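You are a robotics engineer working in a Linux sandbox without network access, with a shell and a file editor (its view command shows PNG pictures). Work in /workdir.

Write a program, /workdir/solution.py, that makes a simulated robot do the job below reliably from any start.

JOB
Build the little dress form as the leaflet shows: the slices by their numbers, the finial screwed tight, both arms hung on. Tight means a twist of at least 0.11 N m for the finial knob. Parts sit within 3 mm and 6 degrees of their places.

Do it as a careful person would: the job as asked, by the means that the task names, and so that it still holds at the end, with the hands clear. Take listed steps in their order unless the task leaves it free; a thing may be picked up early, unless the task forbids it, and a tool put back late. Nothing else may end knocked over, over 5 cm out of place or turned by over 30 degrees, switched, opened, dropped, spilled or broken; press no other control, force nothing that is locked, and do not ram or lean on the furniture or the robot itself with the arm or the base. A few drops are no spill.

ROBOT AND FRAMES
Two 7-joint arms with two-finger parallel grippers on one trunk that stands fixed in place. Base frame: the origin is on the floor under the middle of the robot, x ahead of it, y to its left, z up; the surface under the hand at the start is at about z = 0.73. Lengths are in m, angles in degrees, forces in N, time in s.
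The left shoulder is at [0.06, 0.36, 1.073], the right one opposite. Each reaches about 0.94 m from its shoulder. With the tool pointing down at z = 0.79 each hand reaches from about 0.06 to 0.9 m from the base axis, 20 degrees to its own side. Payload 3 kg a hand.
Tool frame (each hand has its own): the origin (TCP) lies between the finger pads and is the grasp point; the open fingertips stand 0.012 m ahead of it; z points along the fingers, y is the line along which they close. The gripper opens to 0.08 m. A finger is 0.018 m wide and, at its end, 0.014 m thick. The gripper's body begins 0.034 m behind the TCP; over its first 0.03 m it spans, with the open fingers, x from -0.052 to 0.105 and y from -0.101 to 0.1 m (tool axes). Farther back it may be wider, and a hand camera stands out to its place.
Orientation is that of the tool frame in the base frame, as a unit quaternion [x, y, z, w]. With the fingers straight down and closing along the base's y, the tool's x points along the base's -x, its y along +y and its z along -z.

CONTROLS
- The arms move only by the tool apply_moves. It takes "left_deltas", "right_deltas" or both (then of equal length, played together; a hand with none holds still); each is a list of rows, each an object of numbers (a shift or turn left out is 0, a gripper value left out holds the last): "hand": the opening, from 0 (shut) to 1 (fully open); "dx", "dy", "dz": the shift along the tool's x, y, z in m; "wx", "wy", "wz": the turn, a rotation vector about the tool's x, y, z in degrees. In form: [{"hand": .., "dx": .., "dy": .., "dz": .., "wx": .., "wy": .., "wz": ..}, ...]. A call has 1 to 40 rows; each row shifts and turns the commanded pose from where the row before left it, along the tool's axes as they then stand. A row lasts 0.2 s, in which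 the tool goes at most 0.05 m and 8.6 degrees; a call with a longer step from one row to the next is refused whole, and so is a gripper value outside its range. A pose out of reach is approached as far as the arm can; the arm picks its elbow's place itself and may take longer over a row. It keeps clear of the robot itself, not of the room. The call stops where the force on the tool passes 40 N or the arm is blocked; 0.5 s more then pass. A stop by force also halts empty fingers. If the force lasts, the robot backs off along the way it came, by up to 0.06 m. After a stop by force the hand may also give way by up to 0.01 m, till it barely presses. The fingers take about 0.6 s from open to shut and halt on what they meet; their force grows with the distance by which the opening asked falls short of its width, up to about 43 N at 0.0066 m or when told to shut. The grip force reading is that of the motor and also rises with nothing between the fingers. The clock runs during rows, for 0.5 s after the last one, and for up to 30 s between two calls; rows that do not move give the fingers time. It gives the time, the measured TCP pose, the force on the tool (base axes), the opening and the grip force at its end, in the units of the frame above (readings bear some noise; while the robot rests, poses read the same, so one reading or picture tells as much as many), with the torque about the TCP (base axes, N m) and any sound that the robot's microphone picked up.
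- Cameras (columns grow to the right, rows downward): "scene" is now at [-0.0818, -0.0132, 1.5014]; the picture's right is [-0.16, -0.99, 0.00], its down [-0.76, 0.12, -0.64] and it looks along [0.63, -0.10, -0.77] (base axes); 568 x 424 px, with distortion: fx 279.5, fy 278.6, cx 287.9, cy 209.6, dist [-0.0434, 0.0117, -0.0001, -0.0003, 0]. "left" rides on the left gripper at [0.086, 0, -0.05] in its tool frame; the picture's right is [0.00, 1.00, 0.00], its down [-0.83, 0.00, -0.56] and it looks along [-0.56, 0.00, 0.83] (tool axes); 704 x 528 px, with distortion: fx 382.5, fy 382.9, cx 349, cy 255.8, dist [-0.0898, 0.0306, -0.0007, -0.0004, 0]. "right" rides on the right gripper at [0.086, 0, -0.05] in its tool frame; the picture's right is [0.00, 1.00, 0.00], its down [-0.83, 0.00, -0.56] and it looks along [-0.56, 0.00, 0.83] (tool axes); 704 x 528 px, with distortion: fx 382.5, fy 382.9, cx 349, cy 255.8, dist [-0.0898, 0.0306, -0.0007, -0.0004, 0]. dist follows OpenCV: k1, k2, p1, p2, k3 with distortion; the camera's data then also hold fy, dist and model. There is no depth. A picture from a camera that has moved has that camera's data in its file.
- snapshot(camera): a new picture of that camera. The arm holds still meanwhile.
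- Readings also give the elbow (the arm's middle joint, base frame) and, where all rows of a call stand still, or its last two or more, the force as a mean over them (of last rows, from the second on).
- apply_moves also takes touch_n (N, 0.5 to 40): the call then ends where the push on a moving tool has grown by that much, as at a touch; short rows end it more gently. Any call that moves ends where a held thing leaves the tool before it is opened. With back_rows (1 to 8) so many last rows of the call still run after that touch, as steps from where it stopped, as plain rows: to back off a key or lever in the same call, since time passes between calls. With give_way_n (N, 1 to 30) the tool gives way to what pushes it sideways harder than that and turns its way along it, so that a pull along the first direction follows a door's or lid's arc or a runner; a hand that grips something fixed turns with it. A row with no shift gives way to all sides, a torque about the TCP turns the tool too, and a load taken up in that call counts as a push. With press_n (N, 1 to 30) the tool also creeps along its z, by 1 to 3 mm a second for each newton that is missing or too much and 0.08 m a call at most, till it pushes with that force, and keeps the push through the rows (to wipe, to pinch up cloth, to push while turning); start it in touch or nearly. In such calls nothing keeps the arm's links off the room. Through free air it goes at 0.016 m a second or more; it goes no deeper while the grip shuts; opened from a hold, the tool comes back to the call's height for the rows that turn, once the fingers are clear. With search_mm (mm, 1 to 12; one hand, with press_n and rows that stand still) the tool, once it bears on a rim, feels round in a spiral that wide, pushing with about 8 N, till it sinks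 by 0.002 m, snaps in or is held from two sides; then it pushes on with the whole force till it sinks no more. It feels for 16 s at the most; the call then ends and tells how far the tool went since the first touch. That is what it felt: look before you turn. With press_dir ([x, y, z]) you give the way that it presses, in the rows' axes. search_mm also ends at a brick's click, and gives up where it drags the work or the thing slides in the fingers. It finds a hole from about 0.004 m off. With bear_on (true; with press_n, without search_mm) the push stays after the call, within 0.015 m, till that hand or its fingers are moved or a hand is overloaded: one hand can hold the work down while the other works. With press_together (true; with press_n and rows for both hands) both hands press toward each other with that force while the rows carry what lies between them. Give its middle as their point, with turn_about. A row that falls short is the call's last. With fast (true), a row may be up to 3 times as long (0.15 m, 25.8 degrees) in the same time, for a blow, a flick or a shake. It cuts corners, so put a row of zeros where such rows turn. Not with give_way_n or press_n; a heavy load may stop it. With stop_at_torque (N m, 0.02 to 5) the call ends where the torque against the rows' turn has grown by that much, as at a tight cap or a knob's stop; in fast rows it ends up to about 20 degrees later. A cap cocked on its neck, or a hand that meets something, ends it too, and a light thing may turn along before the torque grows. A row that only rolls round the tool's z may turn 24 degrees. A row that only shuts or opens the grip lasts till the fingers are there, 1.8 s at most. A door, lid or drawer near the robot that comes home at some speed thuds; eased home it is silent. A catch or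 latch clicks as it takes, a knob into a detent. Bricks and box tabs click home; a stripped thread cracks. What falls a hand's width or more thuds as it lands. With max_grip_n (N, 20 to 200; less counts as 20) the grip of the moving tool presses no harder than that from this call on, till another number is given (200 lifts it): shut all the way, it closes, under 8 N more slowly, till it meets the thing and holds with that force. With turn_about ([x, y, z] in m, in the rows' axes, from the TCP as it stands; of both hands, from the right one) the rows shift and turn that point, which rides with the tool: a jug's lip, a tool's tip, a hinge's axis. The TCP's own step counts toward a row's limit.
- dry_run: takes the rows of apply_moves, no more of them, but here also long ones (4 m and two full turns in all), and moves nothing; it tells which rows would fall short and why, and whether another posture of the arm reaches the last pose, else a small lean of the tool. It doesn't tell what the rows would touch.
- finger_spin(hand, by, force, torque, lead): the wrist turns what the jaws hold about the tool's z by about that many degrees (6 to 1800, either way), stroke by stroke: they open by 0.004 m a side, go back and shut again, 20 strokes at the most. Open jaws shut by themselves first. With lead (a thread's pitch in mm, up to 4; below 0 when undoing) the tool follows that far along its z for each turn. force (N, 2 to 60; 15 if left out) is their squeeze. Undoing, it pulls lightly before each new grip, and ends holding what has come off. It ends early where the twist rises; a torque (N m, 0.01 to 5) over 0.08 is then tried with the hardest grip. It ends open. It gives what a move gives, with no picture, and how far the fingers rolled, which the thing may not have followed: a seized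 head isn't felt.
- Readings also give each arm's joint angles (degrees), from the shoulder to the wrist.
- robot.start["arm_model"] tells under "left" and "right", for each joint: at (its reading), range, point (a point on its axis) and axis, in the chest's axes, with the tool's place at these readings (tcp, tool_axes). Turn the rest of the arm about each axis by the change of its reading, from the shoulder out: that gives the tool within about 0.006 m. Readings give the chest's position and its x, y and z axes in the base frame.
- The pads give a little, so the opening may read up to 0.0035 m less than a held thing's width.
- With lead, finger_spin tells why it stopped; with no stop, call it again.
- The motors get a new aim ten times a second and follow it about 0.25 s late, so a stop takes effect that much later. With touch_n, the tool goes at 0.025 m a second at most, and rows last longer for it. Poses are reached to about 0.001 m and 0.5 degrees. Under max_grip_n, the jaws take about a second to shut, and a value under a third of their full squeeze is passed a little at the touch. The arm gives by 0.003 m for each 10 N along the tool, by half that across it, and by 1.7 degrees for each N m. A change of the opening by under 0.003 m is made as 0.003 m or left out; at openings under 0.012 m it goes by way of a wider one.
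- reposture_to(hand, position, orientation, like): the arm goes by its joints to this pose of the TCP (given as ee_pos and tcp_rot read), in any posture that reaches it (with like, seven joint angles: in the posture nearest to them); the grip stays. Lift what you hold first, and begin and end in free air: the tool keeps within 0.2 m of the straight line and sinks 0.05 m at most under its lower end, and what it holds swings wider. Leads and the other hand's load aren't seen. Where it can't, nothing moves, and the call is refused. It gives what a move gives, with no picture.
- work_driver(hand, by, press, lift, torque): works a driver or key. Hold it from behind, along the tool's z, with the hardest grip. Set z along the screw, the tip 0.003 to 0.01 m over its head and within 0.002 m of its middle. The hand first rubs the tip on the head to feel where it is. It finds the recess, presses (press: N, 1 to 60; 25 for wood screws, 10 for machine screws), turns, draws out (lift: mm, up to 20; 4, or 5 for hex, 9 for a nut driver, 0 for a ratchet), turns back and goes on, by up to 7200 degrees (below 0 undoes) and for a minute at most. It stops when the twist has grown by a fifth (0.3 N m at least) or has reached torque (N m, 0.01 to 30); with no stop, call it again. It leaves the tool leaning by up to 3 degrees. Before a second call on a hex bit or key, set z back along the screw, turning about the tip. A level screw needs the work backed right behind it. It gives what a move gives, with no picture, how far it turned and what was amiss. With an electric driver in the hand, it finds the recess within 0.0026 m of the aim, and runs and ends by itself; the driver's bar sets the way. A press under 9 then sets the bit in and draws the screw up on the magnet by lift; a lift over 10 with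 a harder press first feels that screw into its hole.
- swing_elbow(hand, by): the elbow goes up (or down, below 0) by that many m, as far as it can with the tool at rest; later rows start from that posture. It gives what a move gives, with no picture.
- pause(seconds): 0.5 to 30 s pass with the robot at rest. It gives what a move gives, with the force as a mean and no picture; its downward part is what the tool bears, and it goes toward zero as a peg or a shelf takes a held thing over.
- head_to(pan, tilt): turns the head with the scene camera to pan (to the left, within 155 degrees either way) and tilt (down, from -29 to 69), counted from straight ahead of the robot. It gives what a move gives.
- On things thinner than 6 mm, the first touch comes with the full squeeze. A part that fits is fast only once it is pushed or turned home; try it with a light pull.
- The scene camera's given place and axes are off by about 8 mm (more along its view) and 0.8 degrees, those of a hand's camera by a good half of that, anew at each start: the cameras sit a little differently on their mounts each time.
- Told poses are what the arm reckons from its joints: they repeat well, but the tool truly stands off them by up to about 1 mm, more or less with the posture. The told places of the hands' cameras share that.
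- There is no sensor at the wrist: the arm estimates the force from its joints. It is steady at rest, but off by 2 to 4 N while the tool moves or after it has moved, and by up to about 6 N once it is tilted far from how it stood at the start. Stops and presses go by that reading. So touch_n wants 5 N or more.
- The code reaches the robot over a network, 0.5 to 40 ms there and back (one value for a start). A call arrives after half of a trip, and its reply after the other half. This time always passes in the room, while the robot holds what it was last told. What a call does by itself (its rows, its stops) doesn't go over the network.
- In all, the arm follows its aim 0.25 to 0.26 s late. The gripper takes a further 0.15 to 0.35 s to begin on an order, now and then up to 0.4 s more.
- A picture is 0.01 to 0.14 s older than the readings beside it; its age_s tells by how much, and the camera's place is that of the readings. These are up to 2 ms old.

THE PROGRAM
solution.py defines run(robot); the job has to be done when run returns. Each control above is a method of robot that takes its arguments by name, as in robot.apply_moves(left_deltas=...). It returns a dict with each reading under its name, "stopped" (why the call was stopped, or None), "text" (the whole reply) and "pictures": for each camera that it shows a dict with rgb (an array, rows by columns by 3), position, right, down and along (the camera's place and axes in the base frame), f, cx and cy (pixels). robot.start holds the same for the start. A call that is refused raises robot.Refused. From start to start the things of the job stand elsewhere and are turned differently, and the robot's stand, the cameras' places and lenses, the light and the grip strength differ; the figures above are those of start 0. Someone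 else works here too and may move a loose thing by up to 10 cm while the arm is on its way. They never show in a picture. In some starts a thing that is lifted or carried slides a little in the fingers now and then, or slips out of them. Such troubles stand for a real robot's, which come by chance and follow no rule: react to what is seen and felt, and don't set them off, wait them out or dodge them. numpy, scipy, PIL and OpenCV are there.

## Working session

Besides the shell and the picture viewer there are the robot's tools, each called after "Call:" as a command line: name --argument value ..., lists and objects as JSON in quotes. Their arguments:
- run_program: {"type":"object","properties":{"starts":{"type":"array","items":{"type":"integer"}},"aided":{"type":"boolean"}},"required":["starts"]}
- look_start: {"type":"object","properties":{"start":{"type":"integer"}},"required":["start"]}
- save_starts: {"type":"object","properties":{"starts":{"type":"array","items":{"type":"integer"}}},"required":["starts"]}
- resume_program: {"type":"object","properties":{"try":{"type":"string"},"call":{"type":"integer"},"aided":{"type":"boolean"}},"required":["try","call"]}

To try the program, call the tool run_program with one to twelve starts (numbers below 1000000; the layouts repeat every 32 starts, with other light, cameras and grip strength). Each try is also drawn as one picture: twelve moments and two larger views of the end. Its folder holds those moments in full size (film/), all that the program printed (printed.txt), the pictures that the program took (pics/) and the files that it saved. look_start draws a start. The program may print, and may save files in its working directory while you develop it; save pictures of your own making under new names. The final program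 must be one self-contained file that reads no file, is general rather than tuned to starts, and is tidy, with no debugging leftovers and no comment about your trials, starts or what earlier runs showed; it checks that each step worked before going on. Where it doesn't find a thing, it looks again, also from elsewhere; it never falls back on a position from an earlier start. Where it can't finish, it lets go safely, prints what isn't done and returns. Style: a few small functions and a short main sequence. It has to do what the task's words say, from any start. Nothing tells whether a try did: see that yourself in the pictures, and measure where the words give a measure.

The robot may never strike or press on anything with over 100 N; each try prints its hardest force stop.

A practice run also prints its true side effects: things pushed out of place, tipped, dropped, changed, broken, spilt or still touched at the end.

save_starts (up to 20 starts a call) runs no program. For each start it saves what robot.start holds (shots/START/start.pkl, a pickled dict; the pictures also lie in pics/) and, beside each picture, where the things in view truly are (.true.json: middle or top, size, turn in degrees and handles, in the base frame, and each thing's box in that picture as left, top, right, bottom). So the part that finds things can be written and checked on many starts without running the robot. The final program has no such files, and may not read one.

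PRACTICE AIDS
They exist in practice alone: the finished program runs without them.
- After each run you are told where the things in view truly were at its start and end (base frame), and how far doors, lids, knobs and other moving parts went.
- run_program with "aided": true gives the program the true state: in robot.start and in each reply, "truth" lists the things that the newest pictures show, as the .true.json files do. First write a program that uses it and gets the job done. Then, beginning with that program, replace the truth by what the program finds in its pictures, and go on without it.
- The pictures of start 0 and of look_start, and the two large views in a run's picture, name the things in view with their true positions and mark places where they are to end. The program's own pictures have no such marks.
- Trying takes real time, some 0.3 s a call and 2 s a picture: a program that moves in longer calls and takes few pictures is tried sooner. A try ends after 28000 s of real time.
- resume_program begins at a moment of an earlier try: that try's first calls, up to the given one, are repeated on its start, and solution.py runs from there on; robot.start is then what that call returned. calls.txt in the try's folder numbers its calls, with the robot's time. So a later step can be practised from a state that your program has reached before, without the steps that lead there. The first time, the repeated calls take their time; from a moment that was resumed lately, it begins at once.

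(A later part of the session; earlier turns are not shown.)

```bash
cd /workdir; cat src/g_room.py src/h_plan.py
```

```text
# ---------------------------------------------------------------- keeping clear of things

def box(xs, ys, zs):
    """The low and the high corner."""
    return np.array([xs, ys, zs], float).T * MM


HAND_BODY = np.array([box((-26, 26), (-105, 105), (-60, -32)), box((-35, 35), (-106, 106), (-115, -54)),
                      box((-55, 0), (-25, 25), (-110, -46)), box((0, 80), (-10, 10), (-100, -48)),
                      box((68, 108), (-20, 20), (-72, -31))])
SIDE_ROOM = 0.65


def hand_boxes(gap):
    inner = gap / 2 / MM
    finger = np.array([box((-9.3, 9.3), (inner, inner + 15), (-8, 12.1)), box((-12, 12), (inner + 5, inner + 29), (-36, -8))])
    return np.concatenate([HAND_BODY, finger, finger * (1, -1, 1)])


def box_corners(boxes):
    return np.concatenate([block(*corners.T) for corners in boxes])


def box_distance(boxes, points):
    beyond = abs(points - boxes.mean(1, keepdims=True)) - np.ptp(boxes, axis=1, keepdims=True) / 2
    return norm(beyond.clip(0), axis=2).min(0)


# Along the forearm, which bulges to the left: how far to that side, how far back from the wrist, and the radius.
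FOREARM_BALLS = MM * np.array([(0, 0, 68), (75, 0, 68), (75, 60, 60), (45, 120, 70), (20, 180, 75), (0, 250, 75), (0, 320, 85)])


def link_balls(elbow, wrist, tool):
    """Balls (centre and radius) that cover the arm from its elbow to its hand."""
    forearm = wrist[:3, 3] + FOREARM_BALLS[:, :2] @ (wrist[:3, 1], -elbow[:3, 2])
    centres = np.r_[apply(elbow, [(0, -0.055, 0), (0, 0.055, 0)]), forearm, apply(tool, np.outer((-0.14, -0.19, -0.24), UP))]
    return np.c_[centres, np.r_[0.085, 0.085, FOREARM_BALLS[:, 2], 0.06, 0.065, 0.06]]


def arm_balls(frames, gap):
    """Balls that cover an arm and its hand."""
    points = apply(frames[2], np.concatenate([block(*np.linspace(*corners, 4).T) for corners in hand_boxes(gap)]))
    return np.r_[link_balls(*frames), np.c_[points, np.full(len(points), 0.008)]]


def shape_balls(shape, pose):
    return np.c_[apply(pose, shape.sparse), np.full(len(shape.sparse), shape.cell / 2 + MM)]


class Room:
    """Where things are, and how the arms get about between them."""

    def __init__(self, robot):
        self.robot, self.hands = robot, [Hand(robot, "left"), Hand(robot, "right")]
        self.places, self.mounted, self.begun, self.tried = {}, [], set(), Counter()
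        self.board, self.floor = shift(0.6, 0, BOARD_Z), 1.0

    def other(self, hand):
        return self.hands[hand is self.hands[0]]

    def wariness(self, name, hand, grip):
        """What counts against a grip that has been tried before."""
        return self.tried[name, hand.side, grip.pose.tobytes()] / 2

    def things(self, *without):
        """The shapes and poses of the things that no hand holds."""
        without = [*without, *(hand.load for hand in self.hands)]
        return [(SHAPES[name], pose) for name, pose in self.places.items() if name not in without]

    def obstacles(self, focus=None, without=()):
        """Balls that cover the things that no hand holds, finely near the focus."""
        found = [np.zeros((0, 4))]
        for shape, pose in self.things(*without):
            balls = shape_balls(shape, pose)
            if focus is not None:
                fine = np.c_[apply(pose, shape.points), np.full(len(shape.points), shape.spacing)]
                balls = np.r_[fine[norm(fine[:, :3] - focus, axis=1) < 0.06], balls[norm(balls[:, :3] - focus, axis=1) > 0.055]]
            found.append(balls)
        return np.concatenate(found)

    def other_arm(self, hand):
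        """Balls that cover the other arm and what it holds."""
        other = self.other(hand)
        balls = arm_balls(other.forward(other.joints), other.gap)
        return np.r_[balls, shape_balls(SHAPES[other.load], other.pose @ other.hold)] if other.load else balls

    def hand_clearance(self, tool, boxes, obstacles):
        """How far boxes that ride with the tool stay from the obstacles, the table and the wall."""
        corners = apply(inv(self.board) @ tool, box_corners(boxes))
        off_board = (abs(corners[:, :2]) > SHAPES["board"].box[1, :2] + 3 * MM).any(1)
        height = corners[:, 2] + BOARD_Z - self.floor + off_board * (BOARD_Z - TABLE_Z)
        near = obstacles[norm(obstacles[:, :3] - tool[:3, 3], axis=1) < 0.2 + obstacles[:, 3]]
        return min(height.min(), SIDE_ROOM - abs(corners[:, 1]).max(),
                   np.min(box_distance(boxes, apply(inv(tool), near[:, :3])) - near[:, 3], initial=0.05))

    def arm_clearance(self, frames, obstacles):
        balls = link_balls(*frames)
        room = np.minimum(balls[:, 2] - self.floor, SIDE_ROOM + 0.02 - abs(apply(inv(self.board), balls[:, :3])[:, 1]))
        free = np.min(cdist(balls[:, :3], obstacles[:, :3]) - obstacles[:, 3], axis=1, initial=1)
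        return (np.minimum(room, free) - balls[:, 3]).min()

    def posture_clearance(self, frames, gap, obstacles):
        return min(self.hand_clearance(frames[2], hand_boxes(gap), obstacles), self.arm_clearance(frames, obstacles))

    def route(self, hand, goal):
        """Postures by which the arm gets to the goal posture, clear of everything."""
        obstacles = np.r_[self.obstacles(), self.other_arm(hand)]

        def clearance(joints):
            frames = hand.forward(joints)
            load = self.hand_clearance(frames[2] @ hand.hold, SHAPES[hand.load].boxes, obstacles) if hand.load else 1
            return min(load, self.posture_clearance(frames, hand.gap, obstacles))

        @functools.cache
        def overhang(joints):
            """How far a load is held out in front of the table."""
            return max(0, SHAPES["board"].box[0, 0] - (inv(self.board) @ hand.forward(joints)[2])[0, 3]) if hand.load else 0

        def cost(path):
            return sum(map(span, path, path[1:])) + sum(0.05 + 5 * overhang(joints) for joints in set(path))

        @functools.cache
        def clear(a, b, margin):
            for joints in np.linspace(a, b, int(span(a, b) / 0.02) + 2):
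                if clearance(joints) < min(margin, *(least + 0.1 * span(joints, end) for end, least in ends.items())):
                    return False
            return True

        start, goal = tuple(hand.joints), tuple(goal)
        ends = {end: min(clearance(end) * np.array([0.6, 1]) - 2 * MM).clip(None, 0.012) for end in (start, goal)}
        for sprinkled in (0, 50):
            outs = [[end] + [tuple(joints) for joints in hand.raised(end, sprinkled)] for end in (start, goal)]
            paths = [(start, first, *middle, last, goal) for first, last in itertools.product(*outs)
                     for middle in ((), (tuple(hand.rest),))]
            for path in sorted(paths, key=cost):
                if (clear(*path[:2], ends[start]) and clear(*path[-2:], ends[goal])
                        and all(clear(a, b, 0.025) for a, b in zip(path[1:-2], path[2:-1]))):
                    return [np.array(b) for a, b in zip(path, path[1:]) if a != b]
        raise Trouble("the %s arm has no free way" % hand.side)


# ---------------------------------------------------------------- choosing grips

# Where the parts belong, seen from the stand, in the leaflet's order; the finial at the start of its thread.
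THREAD = 0.006
SEATS = {"stand": UPRIGHT, **{name: shift(z=0.075 + 0.02 * i) for i, name in enumerate(SLICES)}}
SEATS.update(neck=shift(z=0.235), disc=shift(z=0.261), finial=shift(z=0.2656 + THREAD))
SEATS.update({arm: turn("z", 180 * i) @ shift(0.037, 0, 0.235) for i, arm in enumerate(ARMS)})
HOVER, PLAY, STROKE, EMPTY, LOOSE = 0.045, 0.014, 0.06, 0.004, 1.5

# pose: the tool as seen from the part; exact: firm enough to fit the part with.
Grip = namedtuple("Grip", "pose width cost exact")
Reach = namedtuple("Reach", "hand grip pose joints cost")


def pinches(centre, width, yaws, tilts=(0,), depths=(0,), cost=0.0, side=UPRIGHT):
    """Grips across a part at a centre (mm), from above or another side, tilted about the line along which they close."""
    return [Grip(shift(*np.multiply(centre, MM)) @ side @ turn("z", yaw) @ DOWN @ turn("y", tilt) @ shift(z=-depth * MM),
                 width * MM, cost + abs(tilt) / 60 + (depth - depths[0]) / 20, cost < LOOSE)
            for yaw, tilt, depth in itertools.product(yaws, tilts, depths)]


def slice_grips(number):
    front, back = OUTLINES[number - 1:number + 1, 1:].max(0)
    grips = [grip for x, cost in ((0, 0.5), (-18, LOOSE), (18, LOOSE))
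             for grip in pinches((x, (back - front) / 2, 10), front + back, (0, 180), range(-21, 36, 7), (4.5, 8.5), cost)
             + pinches((x, (back - front) / 2, 10), front + back, (0, 180), range(144, 217, 18), (5, 9, 12), cost + LOOSE)]
    x, width = (0, 12) if number == len(SLICES) else (0.9, 37.5)
    grips += pinches((x, 0, 35.6), width, (90, 270), (-50, 50), cost=2 * LOOSE)
    if number == len(SLICES):
        return grips + pinches((0, 0, 25), 12, (0, 180), depths=(8,)) + pinches((0, 0, 25), 12, (90, 270), depths=(8,), cost=0.4)
    return (grips + pinches((x, 0, 24), width, (90, 270), depths=(9,))
            + pinches((14, 0, 27), 11.3, range(0, 360, 20), range(-40, 41, 20), (6, 9), LOOSE + 0.5))


GRIPS = {name: slice_grips(i + 1) for i, name in enumerate(SLICES)}
GRIPS["stand"] = (pinches((0, 1.5, 71.5), 55, (0, 180), range(-30, 31, 15))
                  + pinches((0.9, 0, 82), 37.5, (90, 270), (-20, 0, 20), (6, 8.5), 1))
GRIPS["neck"] = (pinches((0, 0, 14), 30, (0,), range(-90, 91, 15), (0, 3, 8))
                 + pinches((0, 0, 20), 40, (90, 270), range(-15, 46, 15), (3, 7), LOOSE + 1.5, turn("y", 90)))
GRIPS["disc"] = (pinches((0, 0, 2.3), 28.7, (0,), (-15, 0, 15), (6, 10.4))
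                 + pinches((0, 0, 15.8), 28.7, (0,), (-20, 20, 30, 40), cost=LOOSE))
GRIPS["finial"] = (pinches((0, 0, 15.5), 22, (0,), range(-90, 91, 10), (0, 3, 6, 10))
                   + pinches((0, 0, 14.5), 29, (90, 270), (0,), (7, 10), LOOSE + 1.5, turn("y", 90))
                   + pinches((0, 0, 14.5), 27, range(0, 360, 15), range(-40, 41, 20), (3, 8), LOOSE + 3, turn("y", 90)))
GRIPS[ARMS[0]] = GRIPS[ARMS[1]] = pinches((22, 0, 4), 22, (0, 180), range(-50, 51, 10)) + [
    grip for roll, z in itertools.product(range(0, 360, 10), (-25, -45, -70))
    for grip in pinches((25.5, 0, z), 21.5 + z / 17, (0, 180), range(-20, 41, 20), (4.5, 8, 11), LOOSE, turn("z", roll) @ turn("y", 90))
] + [grip for side in ON_SIDE for grip in pinches((0, 0, -2.5), 27, (0, 180), range(-20, 41, 20), (6, 9), LOOSE + 1, side)]


def way_to(name, pose):
    """The poses through which a part comes down to a place."""
    aside = shift(0.025 if name in ARMS and pose[2, 2] > 0.9 else 0)
    return [shift(z=HOVER) @ pose @ aside, shift(z=HOVER / 2) @ pose, pose]


def backed(tool):
    return tool @ shift(z=-HOVER)


def twins(name, pose):
    """The poses in which a part looks the same."""
    if name not in ROUND:
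        return [pose]
    level = heading(pose[2, :2]) + 180 if abs(pose[2, 2]) < 0.9 else 0
    return [pose @ turn("z", level + yaw) for yaw in range(0, 360, 15)]


class Site:
    """A place where a part lies or is to lie, in any of some poses, and the ways a hand can hold it there."""

    def __init__(self, room, name, poses, margin=0.4 * MM):
        self.room, self.name, self.poses, self.margin, self.known = room, name, poses, margin, {}
        shape = SHAPES[name]
        self.others = room.obstacles(apply(poses[0], shape.middle), [name])
        self.obstacles = np.r_[self.others, np.c_[apply(poses[0], shape.points), np.zeros(len(shape.points))]]

    def reach(self, hand, grip):
        """The easiest way for the hand to hold the part here with the grip, or None."""
        key = hand.side, grip.pose.tobytes()
            outward = unit((self.poses[0][:3, 3] - hand.shoulder) * (1, 1, 0))
            poses = sorted(self.poses, key=lambda pose: ((pose @ grip.pose)[:3, [0, 2]].T @ outward) @ (0.3, -1))
            self.known[key] = next(filter(None, (self.attempt(hand, grip, pose) for pose in poses)), None)

    def attempt(self, hand, grip, pose):
        tool = pose @ grip.pose
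        wrist = norm(tool[:3, 3] - WRIST[2] * tool[:3, 2] - hand.shoulder)
        if tool[2, 2] > 0.1 or abs(tool[2, 1]) > 0.45 or wrist > 0.8 or norm(tool[:2, 3] - hand.shoulder[:2]) < 0.17:
            return None
        tools, boxes = [step @ grip.pose for step in way_to(self.name, pose)], hand_boxes(min(grip.width + PLAY, 0.08))
        if any(self.room.hand_clearance(tool, boxes, self.obstacles) < self.margin for tool in tools[::-1]):
            return None
        joints, strain = hand.postures(tools)
        if joints is None or self.room.arm_clearance(hand.forward(joints[-1]), self.others) < 5 * MM:
            return None
        crowding = max(0, 1 - self.room.hand_clearance(tools[-1], HAND_BODY, self.others) / 0.015)
        return Reach(hand, grip, pose, joints[0], strain / 2 + crowding + angle(tools[0][:3, 2], -UP) / 60)


def cheapest(*sites, suits=lambda grip: True):
    """The best way to hold a part at the first of the sites with a grip that also serves at the others."""
    room, name, best = sites[0].room, sites[0].name, (np.inf, None)
    for grip in sorted(filter(suits, GRIPS[name]), key=lambda grip: grip.cost):
        for hand in room.hands if grip.cost < best[0] else ():
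            reaches = list(itertools.takewhile(bool, (site.reach(hand, grip) for site in sites)))
            cost = grip.cost + sum(reach.cost for reach in reaches) + room.wariness(name, hand, grip)
            if len(reaches) == len(sites) and cost < best[0]:
                best = cost, reaches
    return best[1]


def exact(grip):
    return grip.exact


def lying(room, name):
    """The site where a part is now."""
    return Site(room, name, twins(name, room.places[name]))


def on_edge(name, pose):
    return name in SLICES and abs(pose[2, 1]) > 0.8


def free_spots(room, name, berth):
    """Places on the board that leave a berth around a part, the handiest first."""
    shape, here = SHAPES[name], room.places[name][:3, 3]
    spots = apply(room.board, block(np.arange(-0.1, 0.101, 0.01), np.arange(-0.38, 0.381, 0.01), (0,)))
    left = cdist(spots[:, :2], room.obstacles(without=[name])[:, :2]).min(1) - norm(shape.corners[:, :2], axis=1).max()
    spans = np.array([norm((spots - hand.shoulder)[:, :2], axis=1) for hand in room.hands])
    cost = norm(spots - here, axis=1) / 5 + np.maximum(abs(spans - 0.55) - 0.17, 0).sum(0) - left.clip(None, 0.05)
    if name != "stand":
        cost += np.maximum(0.2 - norm(spots - room.places["stand"][:3, 3], axis=1), 0)
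    chosen = []
    for index in np.argsort(cost):
        if left[index] > berth and len(chosen) < 12 and all(norm(spots[index] - spot) > 0.035 for spot in chosen):
            chosen.append(spots[index])
    return chosen


def stopovers(room, name, margin=0.4 * MM):
    """Sites on the board where a part can be put down, upright or as it lies; a slice that is on edge, leaning a little."""
    rest = min(KINDS[name][1], key=lambda rest: angle(rest[2, :3], room.places[name][2, :3]))
    if on_edge(name, rest):
        ways = [turn("x", 20 * rest[2, 1])]
    else:
        ways = [rest] if name in ARMS or rest is UPRIGHT else [UPRIGHT, rest]
    lies = [turn("z", yaw) @ way for way in ways for yaw in range(0, 1 if name in ROUND and way is UPRIGHT else 360, 30)]
    for spot, lie in itertools.product(free_spots(room, name, 0.012), lies):
        yield Site(room, name, twins(name, settled(SHAPES[name], shift(*spot) @ lie, room.board)), margin)


def go_together(first, second):
    """Whether both hands can have hold of a part with these grips."""
    boxes = hand_boxes(first.width + PLAY)
    points = np.concatenate([block(*np.linspace(*corners, 8).T) for corners in hand_boxes(second.width + PLAY)])
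    return box_distance(boxes, apply(inv(first.pose) @ second.pose, points)).min() > 6 * MM


def plan_fetch(start, goal):
    """How to take a part up for the goal; if it is overturned, also the grips with which the other hand can take it over."""
    direct, room, options = cheapest(start, goal, suits=exact), goal.room, []
    if direct or start.name in ROUND or start.poses[0][2, 2] > 0.7:
        return direct and (direct[0], [])
    for hand, grip in itertools.product(room.hands, GRIPS[start.name]):
        reach = start.reach(hand, grip)
        takers = [taker for taker in filter(exact, GRIPS[start.name])
                  if reach and goal.reach(room.other(hand), taker) and go_together(grip, taker)]
        if takers:
            options.append((grip.cost + reach.cost + room.wariness(start.name, hand, grip), (reach, takers)))
    return min(options, key=lambda option: option[0], default=(0, None))[1]


def plan_stopover(room, name, goal):
    """How to take a part up and put it down on the board where it can be gripped for the goal."""
    start = lying(room, name)
    for site in stopovers(room, name) if cheapest(start) else ():
        reaches = cheapest(start, site)
        if reaches and plan_fetch(Site(goal.room, name, site.poses), goal):
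            return reaches


def pushes(room, name):
    """The directions in which a part can be pushed, the best first: a slice on edge over, else to where it has more room."""
    pose, obstacles, options = room.places[name], room.obstacles(without=[name]), []
    points, tall = apply(pose, SHAPES[name].sparse), obstacles[obstacles[:, 2] > BOARD_Z + 0.05]
    for yaw in range(0, 360, 15):
        way = STROKE * turn("z", yaw)[:3, 0]
        end = points.mean(0) + way
        outside = (abs(apply(inv(room.board), end)[:2]) - (0.1, 0.38)).clip(0).sum()
        gain = -way @ pose[:3, 2] if on_edge(name, pose) else min(0.17, norm((tall[:, :3] - end)[:, :2], axis=1).min()) - outside
        if min((cdist(points + share * way, obstacles[:, :3]) - obstacles[:, 3]).min() for share in (0.5, 1)) > 0:
            options.append((gain - 0.03 * room.tried[name, yaw // 45], yaw))
    return [yaw for _, yaw in sorted(options, reverse=True)]


def plan_push(room, name):
    """How shut fingers can push a part: the hand, its posture, the direction and the tool's way."""
    site, boxes = lying(room, name), hand_boxes(0)
    points = apply(room.places[name], SHAPES[name].points)
    middle, low, high = points.mean(0), points[:, 2].min(), points[:, 2].max()
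    height = high - 0.012 if on_edge(name, room.places[name]) else low + 2 * MM
    for yaw, tilt, facing, hand in itertools.product(pushes(room, name), (0, 20, 35, 50), range(0, 360, 45), room.hands):
        way, tool = turn("z", yaw)[:3, 0], turn("z", yaw + facing) @ DOWN @ turn("y", tilt)
        behind = middle + way * (np.min((points - middle) @ way) - 0.025)
        tool = shift(*behind[:2], height + 12.1 * MM * np.cos(np.radians(tilt)) + 9.3 * MM * np.sin(np.radians(tilt))) @ tool
        tools = [shift(z=HOVER) @ tool, tool, shift(*way * STROKE / 2) @ tool, shift(*way * (STROKE + 0.01)) @ tool]
        if all(room.hand_clearance(tool, boxes, things) > MM for tool, things in zip(tools, [site.obstacles] * 2 + [site.others] * 2)):
            joints = hand.postures(tools)[0]
            if joints is not None and min(room.arm_clearance(hand.forward(q), site.others) for q in joints) > 5 * MM:
                return hand, joints[0], yaw, tools
    raise Trouble("no grip is found for the " + name)


def plan_meeting(room, hand, ways):
    """Where the hand can hold its part over the board while the other's tool goes one of some ways, as seen from the part.

    Gives the postures of the hand and of the other, and the number of the way.
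    """
    hands, obstacles, holder = (hand, room.other(hand)), room.obstacles(), inv(hand.hold)
    turns = Rotation.random(2000, random_state=0).as_matrix()
    pointing = [(0.4, -0.65 * either.sign, -0.65) for either in hands]
    ease = np.array([turns @ holder[:3, 2] @ pointing[0] + turns @ way[0][:3, 2] @ pointing[1] for way in ways])
    for height, x, y in itertools.product((0.2, 0.3, 0.42), (0.0, -0.07), (0.2, -0.2, 0.1, -0.1, 0)):
        for index, lie in zip(*np.unravel_index(np.argsort(-ease, axis=None)[:40], ease.shape)):
            pose = shift(*apply(room.board, (x, y * hand.sign, height)))
            pose[:3, :3] = turns[lie]
            found = [either.postures([pose @ tool for tool in way]) for either, way in zip(hands, ([holder, backed(holder)], ways[index]))]
            if max(strain for _, strain in found) < 2.5:
                frames = [[either.forward(q) for q in joints] for either, (joints, _) in zip(hands, found)]
                if (min(room.posture_clearance(each, 0.08, obstacles) for each in frames[0] + frames[1]) > 0.02
                        and room.arm_clearance(frames[0][0], arm_balls(frames[1][-1], 0.08)) > 0.02
                        and room.arm_clearance(frames[1][-1], arm_balls(frames[0][0], 0.08)) > 0.02):
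                    return found[0][0][0], found[1][0][0], index
    raise Trouble("the hands cannot meet")


def side_views(room, hand, seat):
    """The safe postures in which the hand's camera looks at a seat from the form's front or back, the best first."""
    obstacles, options = np.r_[room.obstacles(), room.other_arm(hand)], []
    for side, aside, roll in itertools.product((90, -90), (0, 15, -15, 30, -30), range(0, 360, 30)):
        camera = seat @ turn("z", side + aside) @ turn("y", 98) @ turn("z", roll) @ shift(z=-0.29)
        joints, strain = hand.postures([camera @ inv(MOUNT)])
        if joints is not None and room.posture_clearance(hand.forward(joints[0]), 0.08, obstacles) > 0.035:
            options.append((strain + abs(aside) / 10, joints[0]))
    return [joints for _, joints in sorted(options, key=lambda option: option[0])]


def built_up_to(room, part, stand):
    """The room as it will be when a part's turn has come, with the stand at that pose."""
    future, earlier = copy.copy(room), list(SEATS)[:list(SEATS).index(part)]
    future.places = {**room.places, **{name: stand @ SEATS[name] for name in earlier}}
    return future


def serves(room, stand):
    """Whether both arms could be hung on with the stand at that pose."""
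    future = built_up_to(room, ARMS[0], stand)
    return all(cheapest(Site(future, arm, [stand @ SEATS[arm]]), lying(future, arm)) for arm in ARMS)


def plan_stand(room):
    """How to bring the stand within reach."""
    stand, start = room.places["stand"], lying(room, "stand")
    for berth, yaw in itertools.product((0.03, 0.01), (0, 25, -25, 50, -50, 75, -75)):
        for spot in free_spots(room, "stand", berth)[:5]:
            pose = placed(stand @ turn("z", yaw), spot)
            reaches = cheapest(start, Site(room, "stand", [pose]))
            if reaches and serves(room, pose):
                return reaches
    raise Trouble("there is no place within reach for the stand")
```

```bash
cd /workdir; cat src/i_look.py src/j_carry.py
```

```text
# ---------------------------------------------------------------- getting about and looking

RACK = shift(0.1, -0.355) @ turn("z", 90)
HOLDERS = {"disc": shift(-0.115, 0, 0.0085), **{arm: RACK @ turn("z", 180 * i) @ shift(0.037, 0, 0.095) for i, arm in enumerate(ARMS)}}
# For the left hand: a point of the board, and the camera's distance, yaw and pitch.
OUTLOOKS = (((0, 0.33), 0.36, 0, 65), ((0, 0.08), 0.36, -10, 65), ((-0.05, 0.12), 0.29, -80, 48),
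            ((-0.1, 0.2), 0.27, 0, 88), ((-0.07, 0.3), 0.29, 80, 52))
STRIDES = (55,) * 6 + (150,)


def travel(room, hand, joints):
    """Takes the arm to a posture by a free way."""
    for goal in room.route(hand, joints):
        for via in np.linspace(hand.joints, goal, int(np.max(abs(goal - hand.joints) / STRIDES)) + 2)[1:]:
            hand.assume(via)


def park(room, hand):
    if span(hand.joints, hand.rest) > 0.05:
        travel(room, hand, hand.rest)


def approach(room, hand, joints):
    park(room, room.other(hand))
    travel(room, hand, joints)


def outlook(room, hand, point, distance, yaw, pitch):
    """A posture, if there is a safe one, in which the hand's camera looks at the point."""
    tool = turn("z", yaw) @ turn("y", pitch - 55.8) @ DOWN
    tool = placed(tool @ MOUNT, point) @ shift(z=-distance) @ inv(MOUNT)
    joints = hand.postures([tool])[0]
    if joints is not None and room.posture_clearance(hand.forward(joints[0]), 0.08, room.obstacles()) > 0.02:
        return joints[0]


def look_from(room, hand, point, distance, yaw, pitch):
    """Pictures of a point (one or none), from that side or one near it."""
    for further, aside in itertools.product((0, 0.06), (0, 20, -20, 45, -45)):
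        joints = outlook(room, hand, point, distance + further, yaw + aside, pitch)
        if joints is not None:
            approach(room, hand, joints)
            return [hand.look()]
    return []


def look_over_board(room, hand, aside=0):
    hand.fingers(0.08)
    return [view for (x, y), distance, yaw, pitch in OUTLOOKS
            for view in look_from(room, hand, apply(room.board, (x, y * hand.sign, 0)), distance, yaw * hand.sign + aside, pitch)]


def look_over_room(room):
    """Finds the board and the leaflet with the head's camera."""
    for pan, tilt in ((0, 48), (-12, 42), (12, 55)):
        room.robot.head_to(pan=pan, tilt=tilt)
        picture = room.robot.snapshot(camera="scene")["pictures"]["scene"]
        view = View(picture, told_pose(picture))
        board = find_board([view])
        if board is not None:
            room.board = fit(SHAPES["board"], board, [view], (20, 20, 1, 0.1, 0.1, 2))[0]
            view.cast = colour_cast([view], room.board)
            rating, room.places["leaflet"] = find_leaflet(view, room.board)
            if rating > 0.5:
                return
    raise Trouble("the board and the leaflet are not seen")


def set_cameras_right(room):
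    """Corrects the hands' cameras by the board's grid; gives their pictures of it."""
    views = [look_over_board(room, hand) for hand in room.hands]
    board = find_board(sum(views, []))
    if board is None:
        raise Trouble("the work board is not seen")
    for hand, own in zip(room.hands, views):
        error, hand.board = calibrate(own, board)
        hand.mount, hand.cast = hand.mount @ error, colour_cast(own, hand.board)
        for view in own:
            view.cast = hand.cast
    left, right = (hand.board for hand in room.hands)
    if apart(left, right) > 6 * MM:
        raise Trouble("the hands' cameras do not agree")
    room.board = left @ screw(unscrew(inv(left) @ right) / 2)
    return sum(views, [])


def survey(room):
    """Finds everything on the table."""
    for hand in room.hands:
        park(room, hand)
    look_over_room(room)
    room.floor, told = BOARD_Z + 0.11, room.board
    views = set_cameras_right(room)
    room.floor = BOARD_Z
    room.places.update(leaflet=refit_leaflet(room.board @ inv(told) @ room.places["leaflet"], views), rack=room.board @ RACK)
    for name, holder in HOLDERS.items():
        room.places[name] = room.board @ holder
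    missing = [name for name in SEATS if not spot(room, name, views, room.board)]
    for name in missing:
        hunt(room, name)


def aloft(pose):
    return pose[2, 3] > BOARD_Z + 0.06


def spot(room, name, views, board, within=None):
    """Notes where the pictures show a part: at its last place, else near that or anywhere on the table."""
    shape, last, others = SHAPES[name], room.places.get(name), room.things(name)
    rating, pose = 0, None
    if last is not None:
        close = nearest(views, apply(last, shape.middle))
        rating, pose = best_of(judge(name, way, close, (3, 3, 1, 2, 2, 5), 10, others) for way in lookalikes(name, last))
        if rating < CERTAIN and aloft(last):
            rating, pose = best_of([(rating, pose), refit(name, last, close, others)])
    if rating < CERTAIN or name == "finial":
        area = grid_around(placed(board, np.r_[last[:2, 3], board[2, 3]]), within, within) if within else grid_around(board @ shift(0.08), 0.28, 0.6)
        rating, pose = best_of([(rating, pose), search(name, views, area, board, others)])
    if rating >= SEEN:
        room.places[name] = at_rest(shape, pose, room.board) if name == "disc" else pose
    return rating >= SEEN


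def look_around(room, point):
    """Pictures of a point from two sides, and the board's pose as that hand reckons it."""
    hand = min(room.hands, key=lambda hand: norm(point - hand.shoulder))
    hand.fingers(0.08)
    outward = heading(point - hand.shoulder)
    return [view for aside in (-50, 50) for view in look_from(room, hand, point, 0.28, outward + aside, 65)], hand.board


def hunt(room, name):
    """Looks for a part from more and more places: at and under its last place, on top of the form, all over the table."""
    last = room.places.get(name)
    if last is not None:
        for point in (apply(last, SHAPES[name].middle), np.r_[last[:2, 3], BOARD_Z])[not aloft(last):]:
            if spot(room, name, *look_around(room, point), 0.2):
                return
    if room.mounted and name not in ARMS:
        top = room.places[room.mounted[-1]]
        room.places[name] = shift(z=0.02) @ top
        views, board = look_around(room, top[:3, 3])
        if spot(room, name, views, shift(z=SEATS[room.mounted[-1]][2, 3] + SHAPES[room.mounted[-1]].box[1, 2]) @ board, 0.05):
            return
    room.places.pop(name, None)
    for aside in (30, -30):
        if spot(room, name, [view for hand in room.hands for view in look_over_board(room, hand, aside)], room.board):
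            return
    raise Trouble("the %s is not found" % name)


# ---------------------------------------------------------------- taking parts up and putting them down

def see_hold(hand, view):
    """Notes how the part sits in the fingers; False if it is not seen there."""
    if hand.gap < EMPTY:
        return False
    squashed = hand.squashed()
    steady = judge(hand.load, squashed, [view], (0.5, 0.5, 0.5, 1, 1, 1), 5, trust=0.5, squeeze=hand.pose[:3, 1])
    end_on = hand.load in ARMS and hand.grip.exact
    slid = steady if end_on and steady[0] >= SEEN else refit(hand.load, squashed, [view], squeeze=hand.pose[:3, 1])
    rating, pose = slid if slid[0] > steady[0] + 0.05 else steady
    if rating >= SEEN:
        hand.hold = inv(hand.pose) @ unstretched(pose, SHAPES[hand.load].middle)
        view.screens.append((SHAPES[hand.load], pose))
    return rating >= SEEN


def check_hold(hand):
    """A picture that shows the part in the fingers."""
    view = hand.look()
    if not see_hold(hand, view):
        raise Trouble("the %s is not in the fingers" % hand.load)
    return view


def straddle(hand, grip, way):
    """Brings the open fingers down the way."""
    hand.fingers(grip.width + PLAY)
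    hand.move(way[0])
    if not hand.move(*way[1:], rest=2, touch_n=8) and apart(hand.pose, way[-1]) > 2 * MM:
        hand.move(*way[1::-1])
        raise Trouble("the fingers met something")


def take(room, name, reach):
    """Grips a part and lifts it; False if it turns out to lie elsewhere."""
    hand, grip = reach.hand, reach.grip
    room.tried[name, hand.side, grip.pose.tobytes()] += 1
    hand.fingers(0.08)
    approach(room, hand, reach.joints)
    if not spot(room, name, [hand.look()], hand.board, 0.06):
        hunt(room, name)
        return False
    reach = lying(room, name).reach(hand, grip)
    if not reach or apart(hand.forward(reach.joints)[2], hand.pose) > 0.04:
        return False
    way = [pose @ grip.pose for pose in way_to(name, reach.pose)]
    straddle(hand, grip, way)
    hand.fingers(0, max_grip_n=200 if name == "stand" else 30)
    hand.load, hand.hold, hand.grip = name, inv(hand.pose) @ reach.pose, grip
    hand.move(*way[1::-1])
    check_hold(hand)
    return True


def clings(hand):
    """Whether the part that was let go has stayed on a finger."""
    view, play = hand.look(), (hand.gap - hand.grip.width) / 2
    return any(judge(hand.load, hand.pose @ shift(y=y) @ hand.hold, [view], (2, 2, 2, 3, 3, 3), 10)[0] >= SEEN for y in (-play, play))


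def release(room, hand, way):
    """Lets go of the part where it is, and draws back along the way."""
    room.places[hand.load] = hand.pose @ hand.hold
    hand.fingers(min(hand.grip.width, hand.gap + 6 * MM) + PLAY)
    hand.move(*way, step=0.01)
    if clings(hand):
        raise Trouble("the %s clings to a finger" % hand.load)
    hand.load = None
    hand.fingers(0.08)


def put_down(room, reach):
    """Sets the part down; one that has slid in the fingers, on its lowest corner."""
    hand, name = reach.hand, reach.hand.load
    approach(room, hand, reach.joints)
    see_hold(hand, hand.look())
    tool = inv(hand.hold) if apart(inv(hand.hold), reach.grip.pose) < 0.01 else reach.grip.pose
    way = [pose @ tool for pose in way_to(name, reach.pose)]
    held, lying_there = (apply(pose, SHAPES[name].corners)[:, 2].min() for pose in (way[2] @ hand.hold, reach.pose))
    hand.move(way[1])
    hand.move(shift(z=lying_there - held - 1.5 * MM) @ way[2], touch_n=6)
    release(room, hand, way[1::-1])
    room.places[name] = reach.pose


def move_part(room, name, start, goal):
    if take(room, name, start):
        put_down(room, goal)


def push(room, name):
    hand, joints, yaw, way = plan_push(room, name)
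    room.tried[name, yaw // 45] += 1
    hand.fingers(0)
    approach(room, hand, joints)
    hand.move(*way, touch_n=8)
    hand.move(shift(z=HOVER) @ hand.aim)
    hunt(room, name)


def relocate(room, name, goal):
    """Carries a part to where it can be gripped for the goal, or else gives it a push."""
    reaches = plan_stopover(room, name, goal)
    if reaches:
        move_part(room, name, *reaches)
    else:
        push(room, name)


def meet(room, hand, ways):
    """Brings the held part and the other hand to the start of one of some ways; gives its number."""
    own, others, index = plan_meeting(room, hand, ways)
    approach(room, hand, own)
    travel(room, room.other(hand), others)
    return index


def hand_over(room, hand, grips):
    """Passes the held part on to the other hand, which takes it with one of the grips."""
    other, name = room.other(hand), hand.load
    grip = grips[meet(room, hand, [[backed(grip.pose), grip.pose] for grip in grips])]
    check_hold(hand)
    view = other.look()
    view.screens += hand.finger_shapes()
    rating, pose = judge(name, hand.pose @ hand.hold, [view], (2, 2, 2, 1, 1, 1), 12, trust=0.5)
    pose = pose if rating >= SEEN else hand.pose @ hand.hold
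    straddle(other, grip, [backed(pose @ grip.pose), pose @ grip.pose])
    other.fingers(0, max_grip_n=30)
    if other.gap < grip.width / 2:
        other.fingers(grip.width + PLAY)
        other.move(backed(other.pose))
        raise Trouble("the other hand did not get hold of the " + name)
    release(room, hand, [backed(hand.pose)])
    other.load, other.hold, other.grip = name, inv(other.pose) @ pose, grip
    park(room, hand)
    check_hold(other)
    return other


def fetch(room, name, goals):
    """Takes a part up with a grip that can bring it to one of the goals; gives the hand."""
    for _ in range(6):
        goal = Site(room, name, goals)
        reach, takers = plan_fetch(lying(room, name), goal) or (None, None)
        if not reach:
            relocate(room, name, goal)
        elif take(room, name, reach):
            return hand_over(room, reach.hand, takers) if takers else reach.hand
    raise Trouble("the %s could not be taken up" % name)


def set_aside(room, hand):
    """Frees a hand: puts down what it holds, or looks for what it has lost."""
    name = hand.load
    hand.fingers(0)
    if hand.gap < EMPTY:
        room.places[name], hand.load = settled(SHAPES[name], hand.pose @ hand.hold, room.board), None
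        hand.fingers(0.08)
        return hunt(room, name)
    if name in ARMS and hand.grip.exact:
        room.places[name] = room.board @ HOLDERS[name]
    back, elsewhere = [Site(room, name, twins(name, room.places[name]), -3 * MM)], stopovers(room, name, -2 * MM)
    sites = itertools.chain(back, elsewhere) if name in ARMS and hand.grip.exact else itertools.chain(elsewhere, back)
    reach = next(filter(None, (site.reach(hand, hand.grip) for site in sites)), None)
    if not reach:
        raise Trouble("there is no place to put the %s down" % name)
    put_down(room, reach)
```

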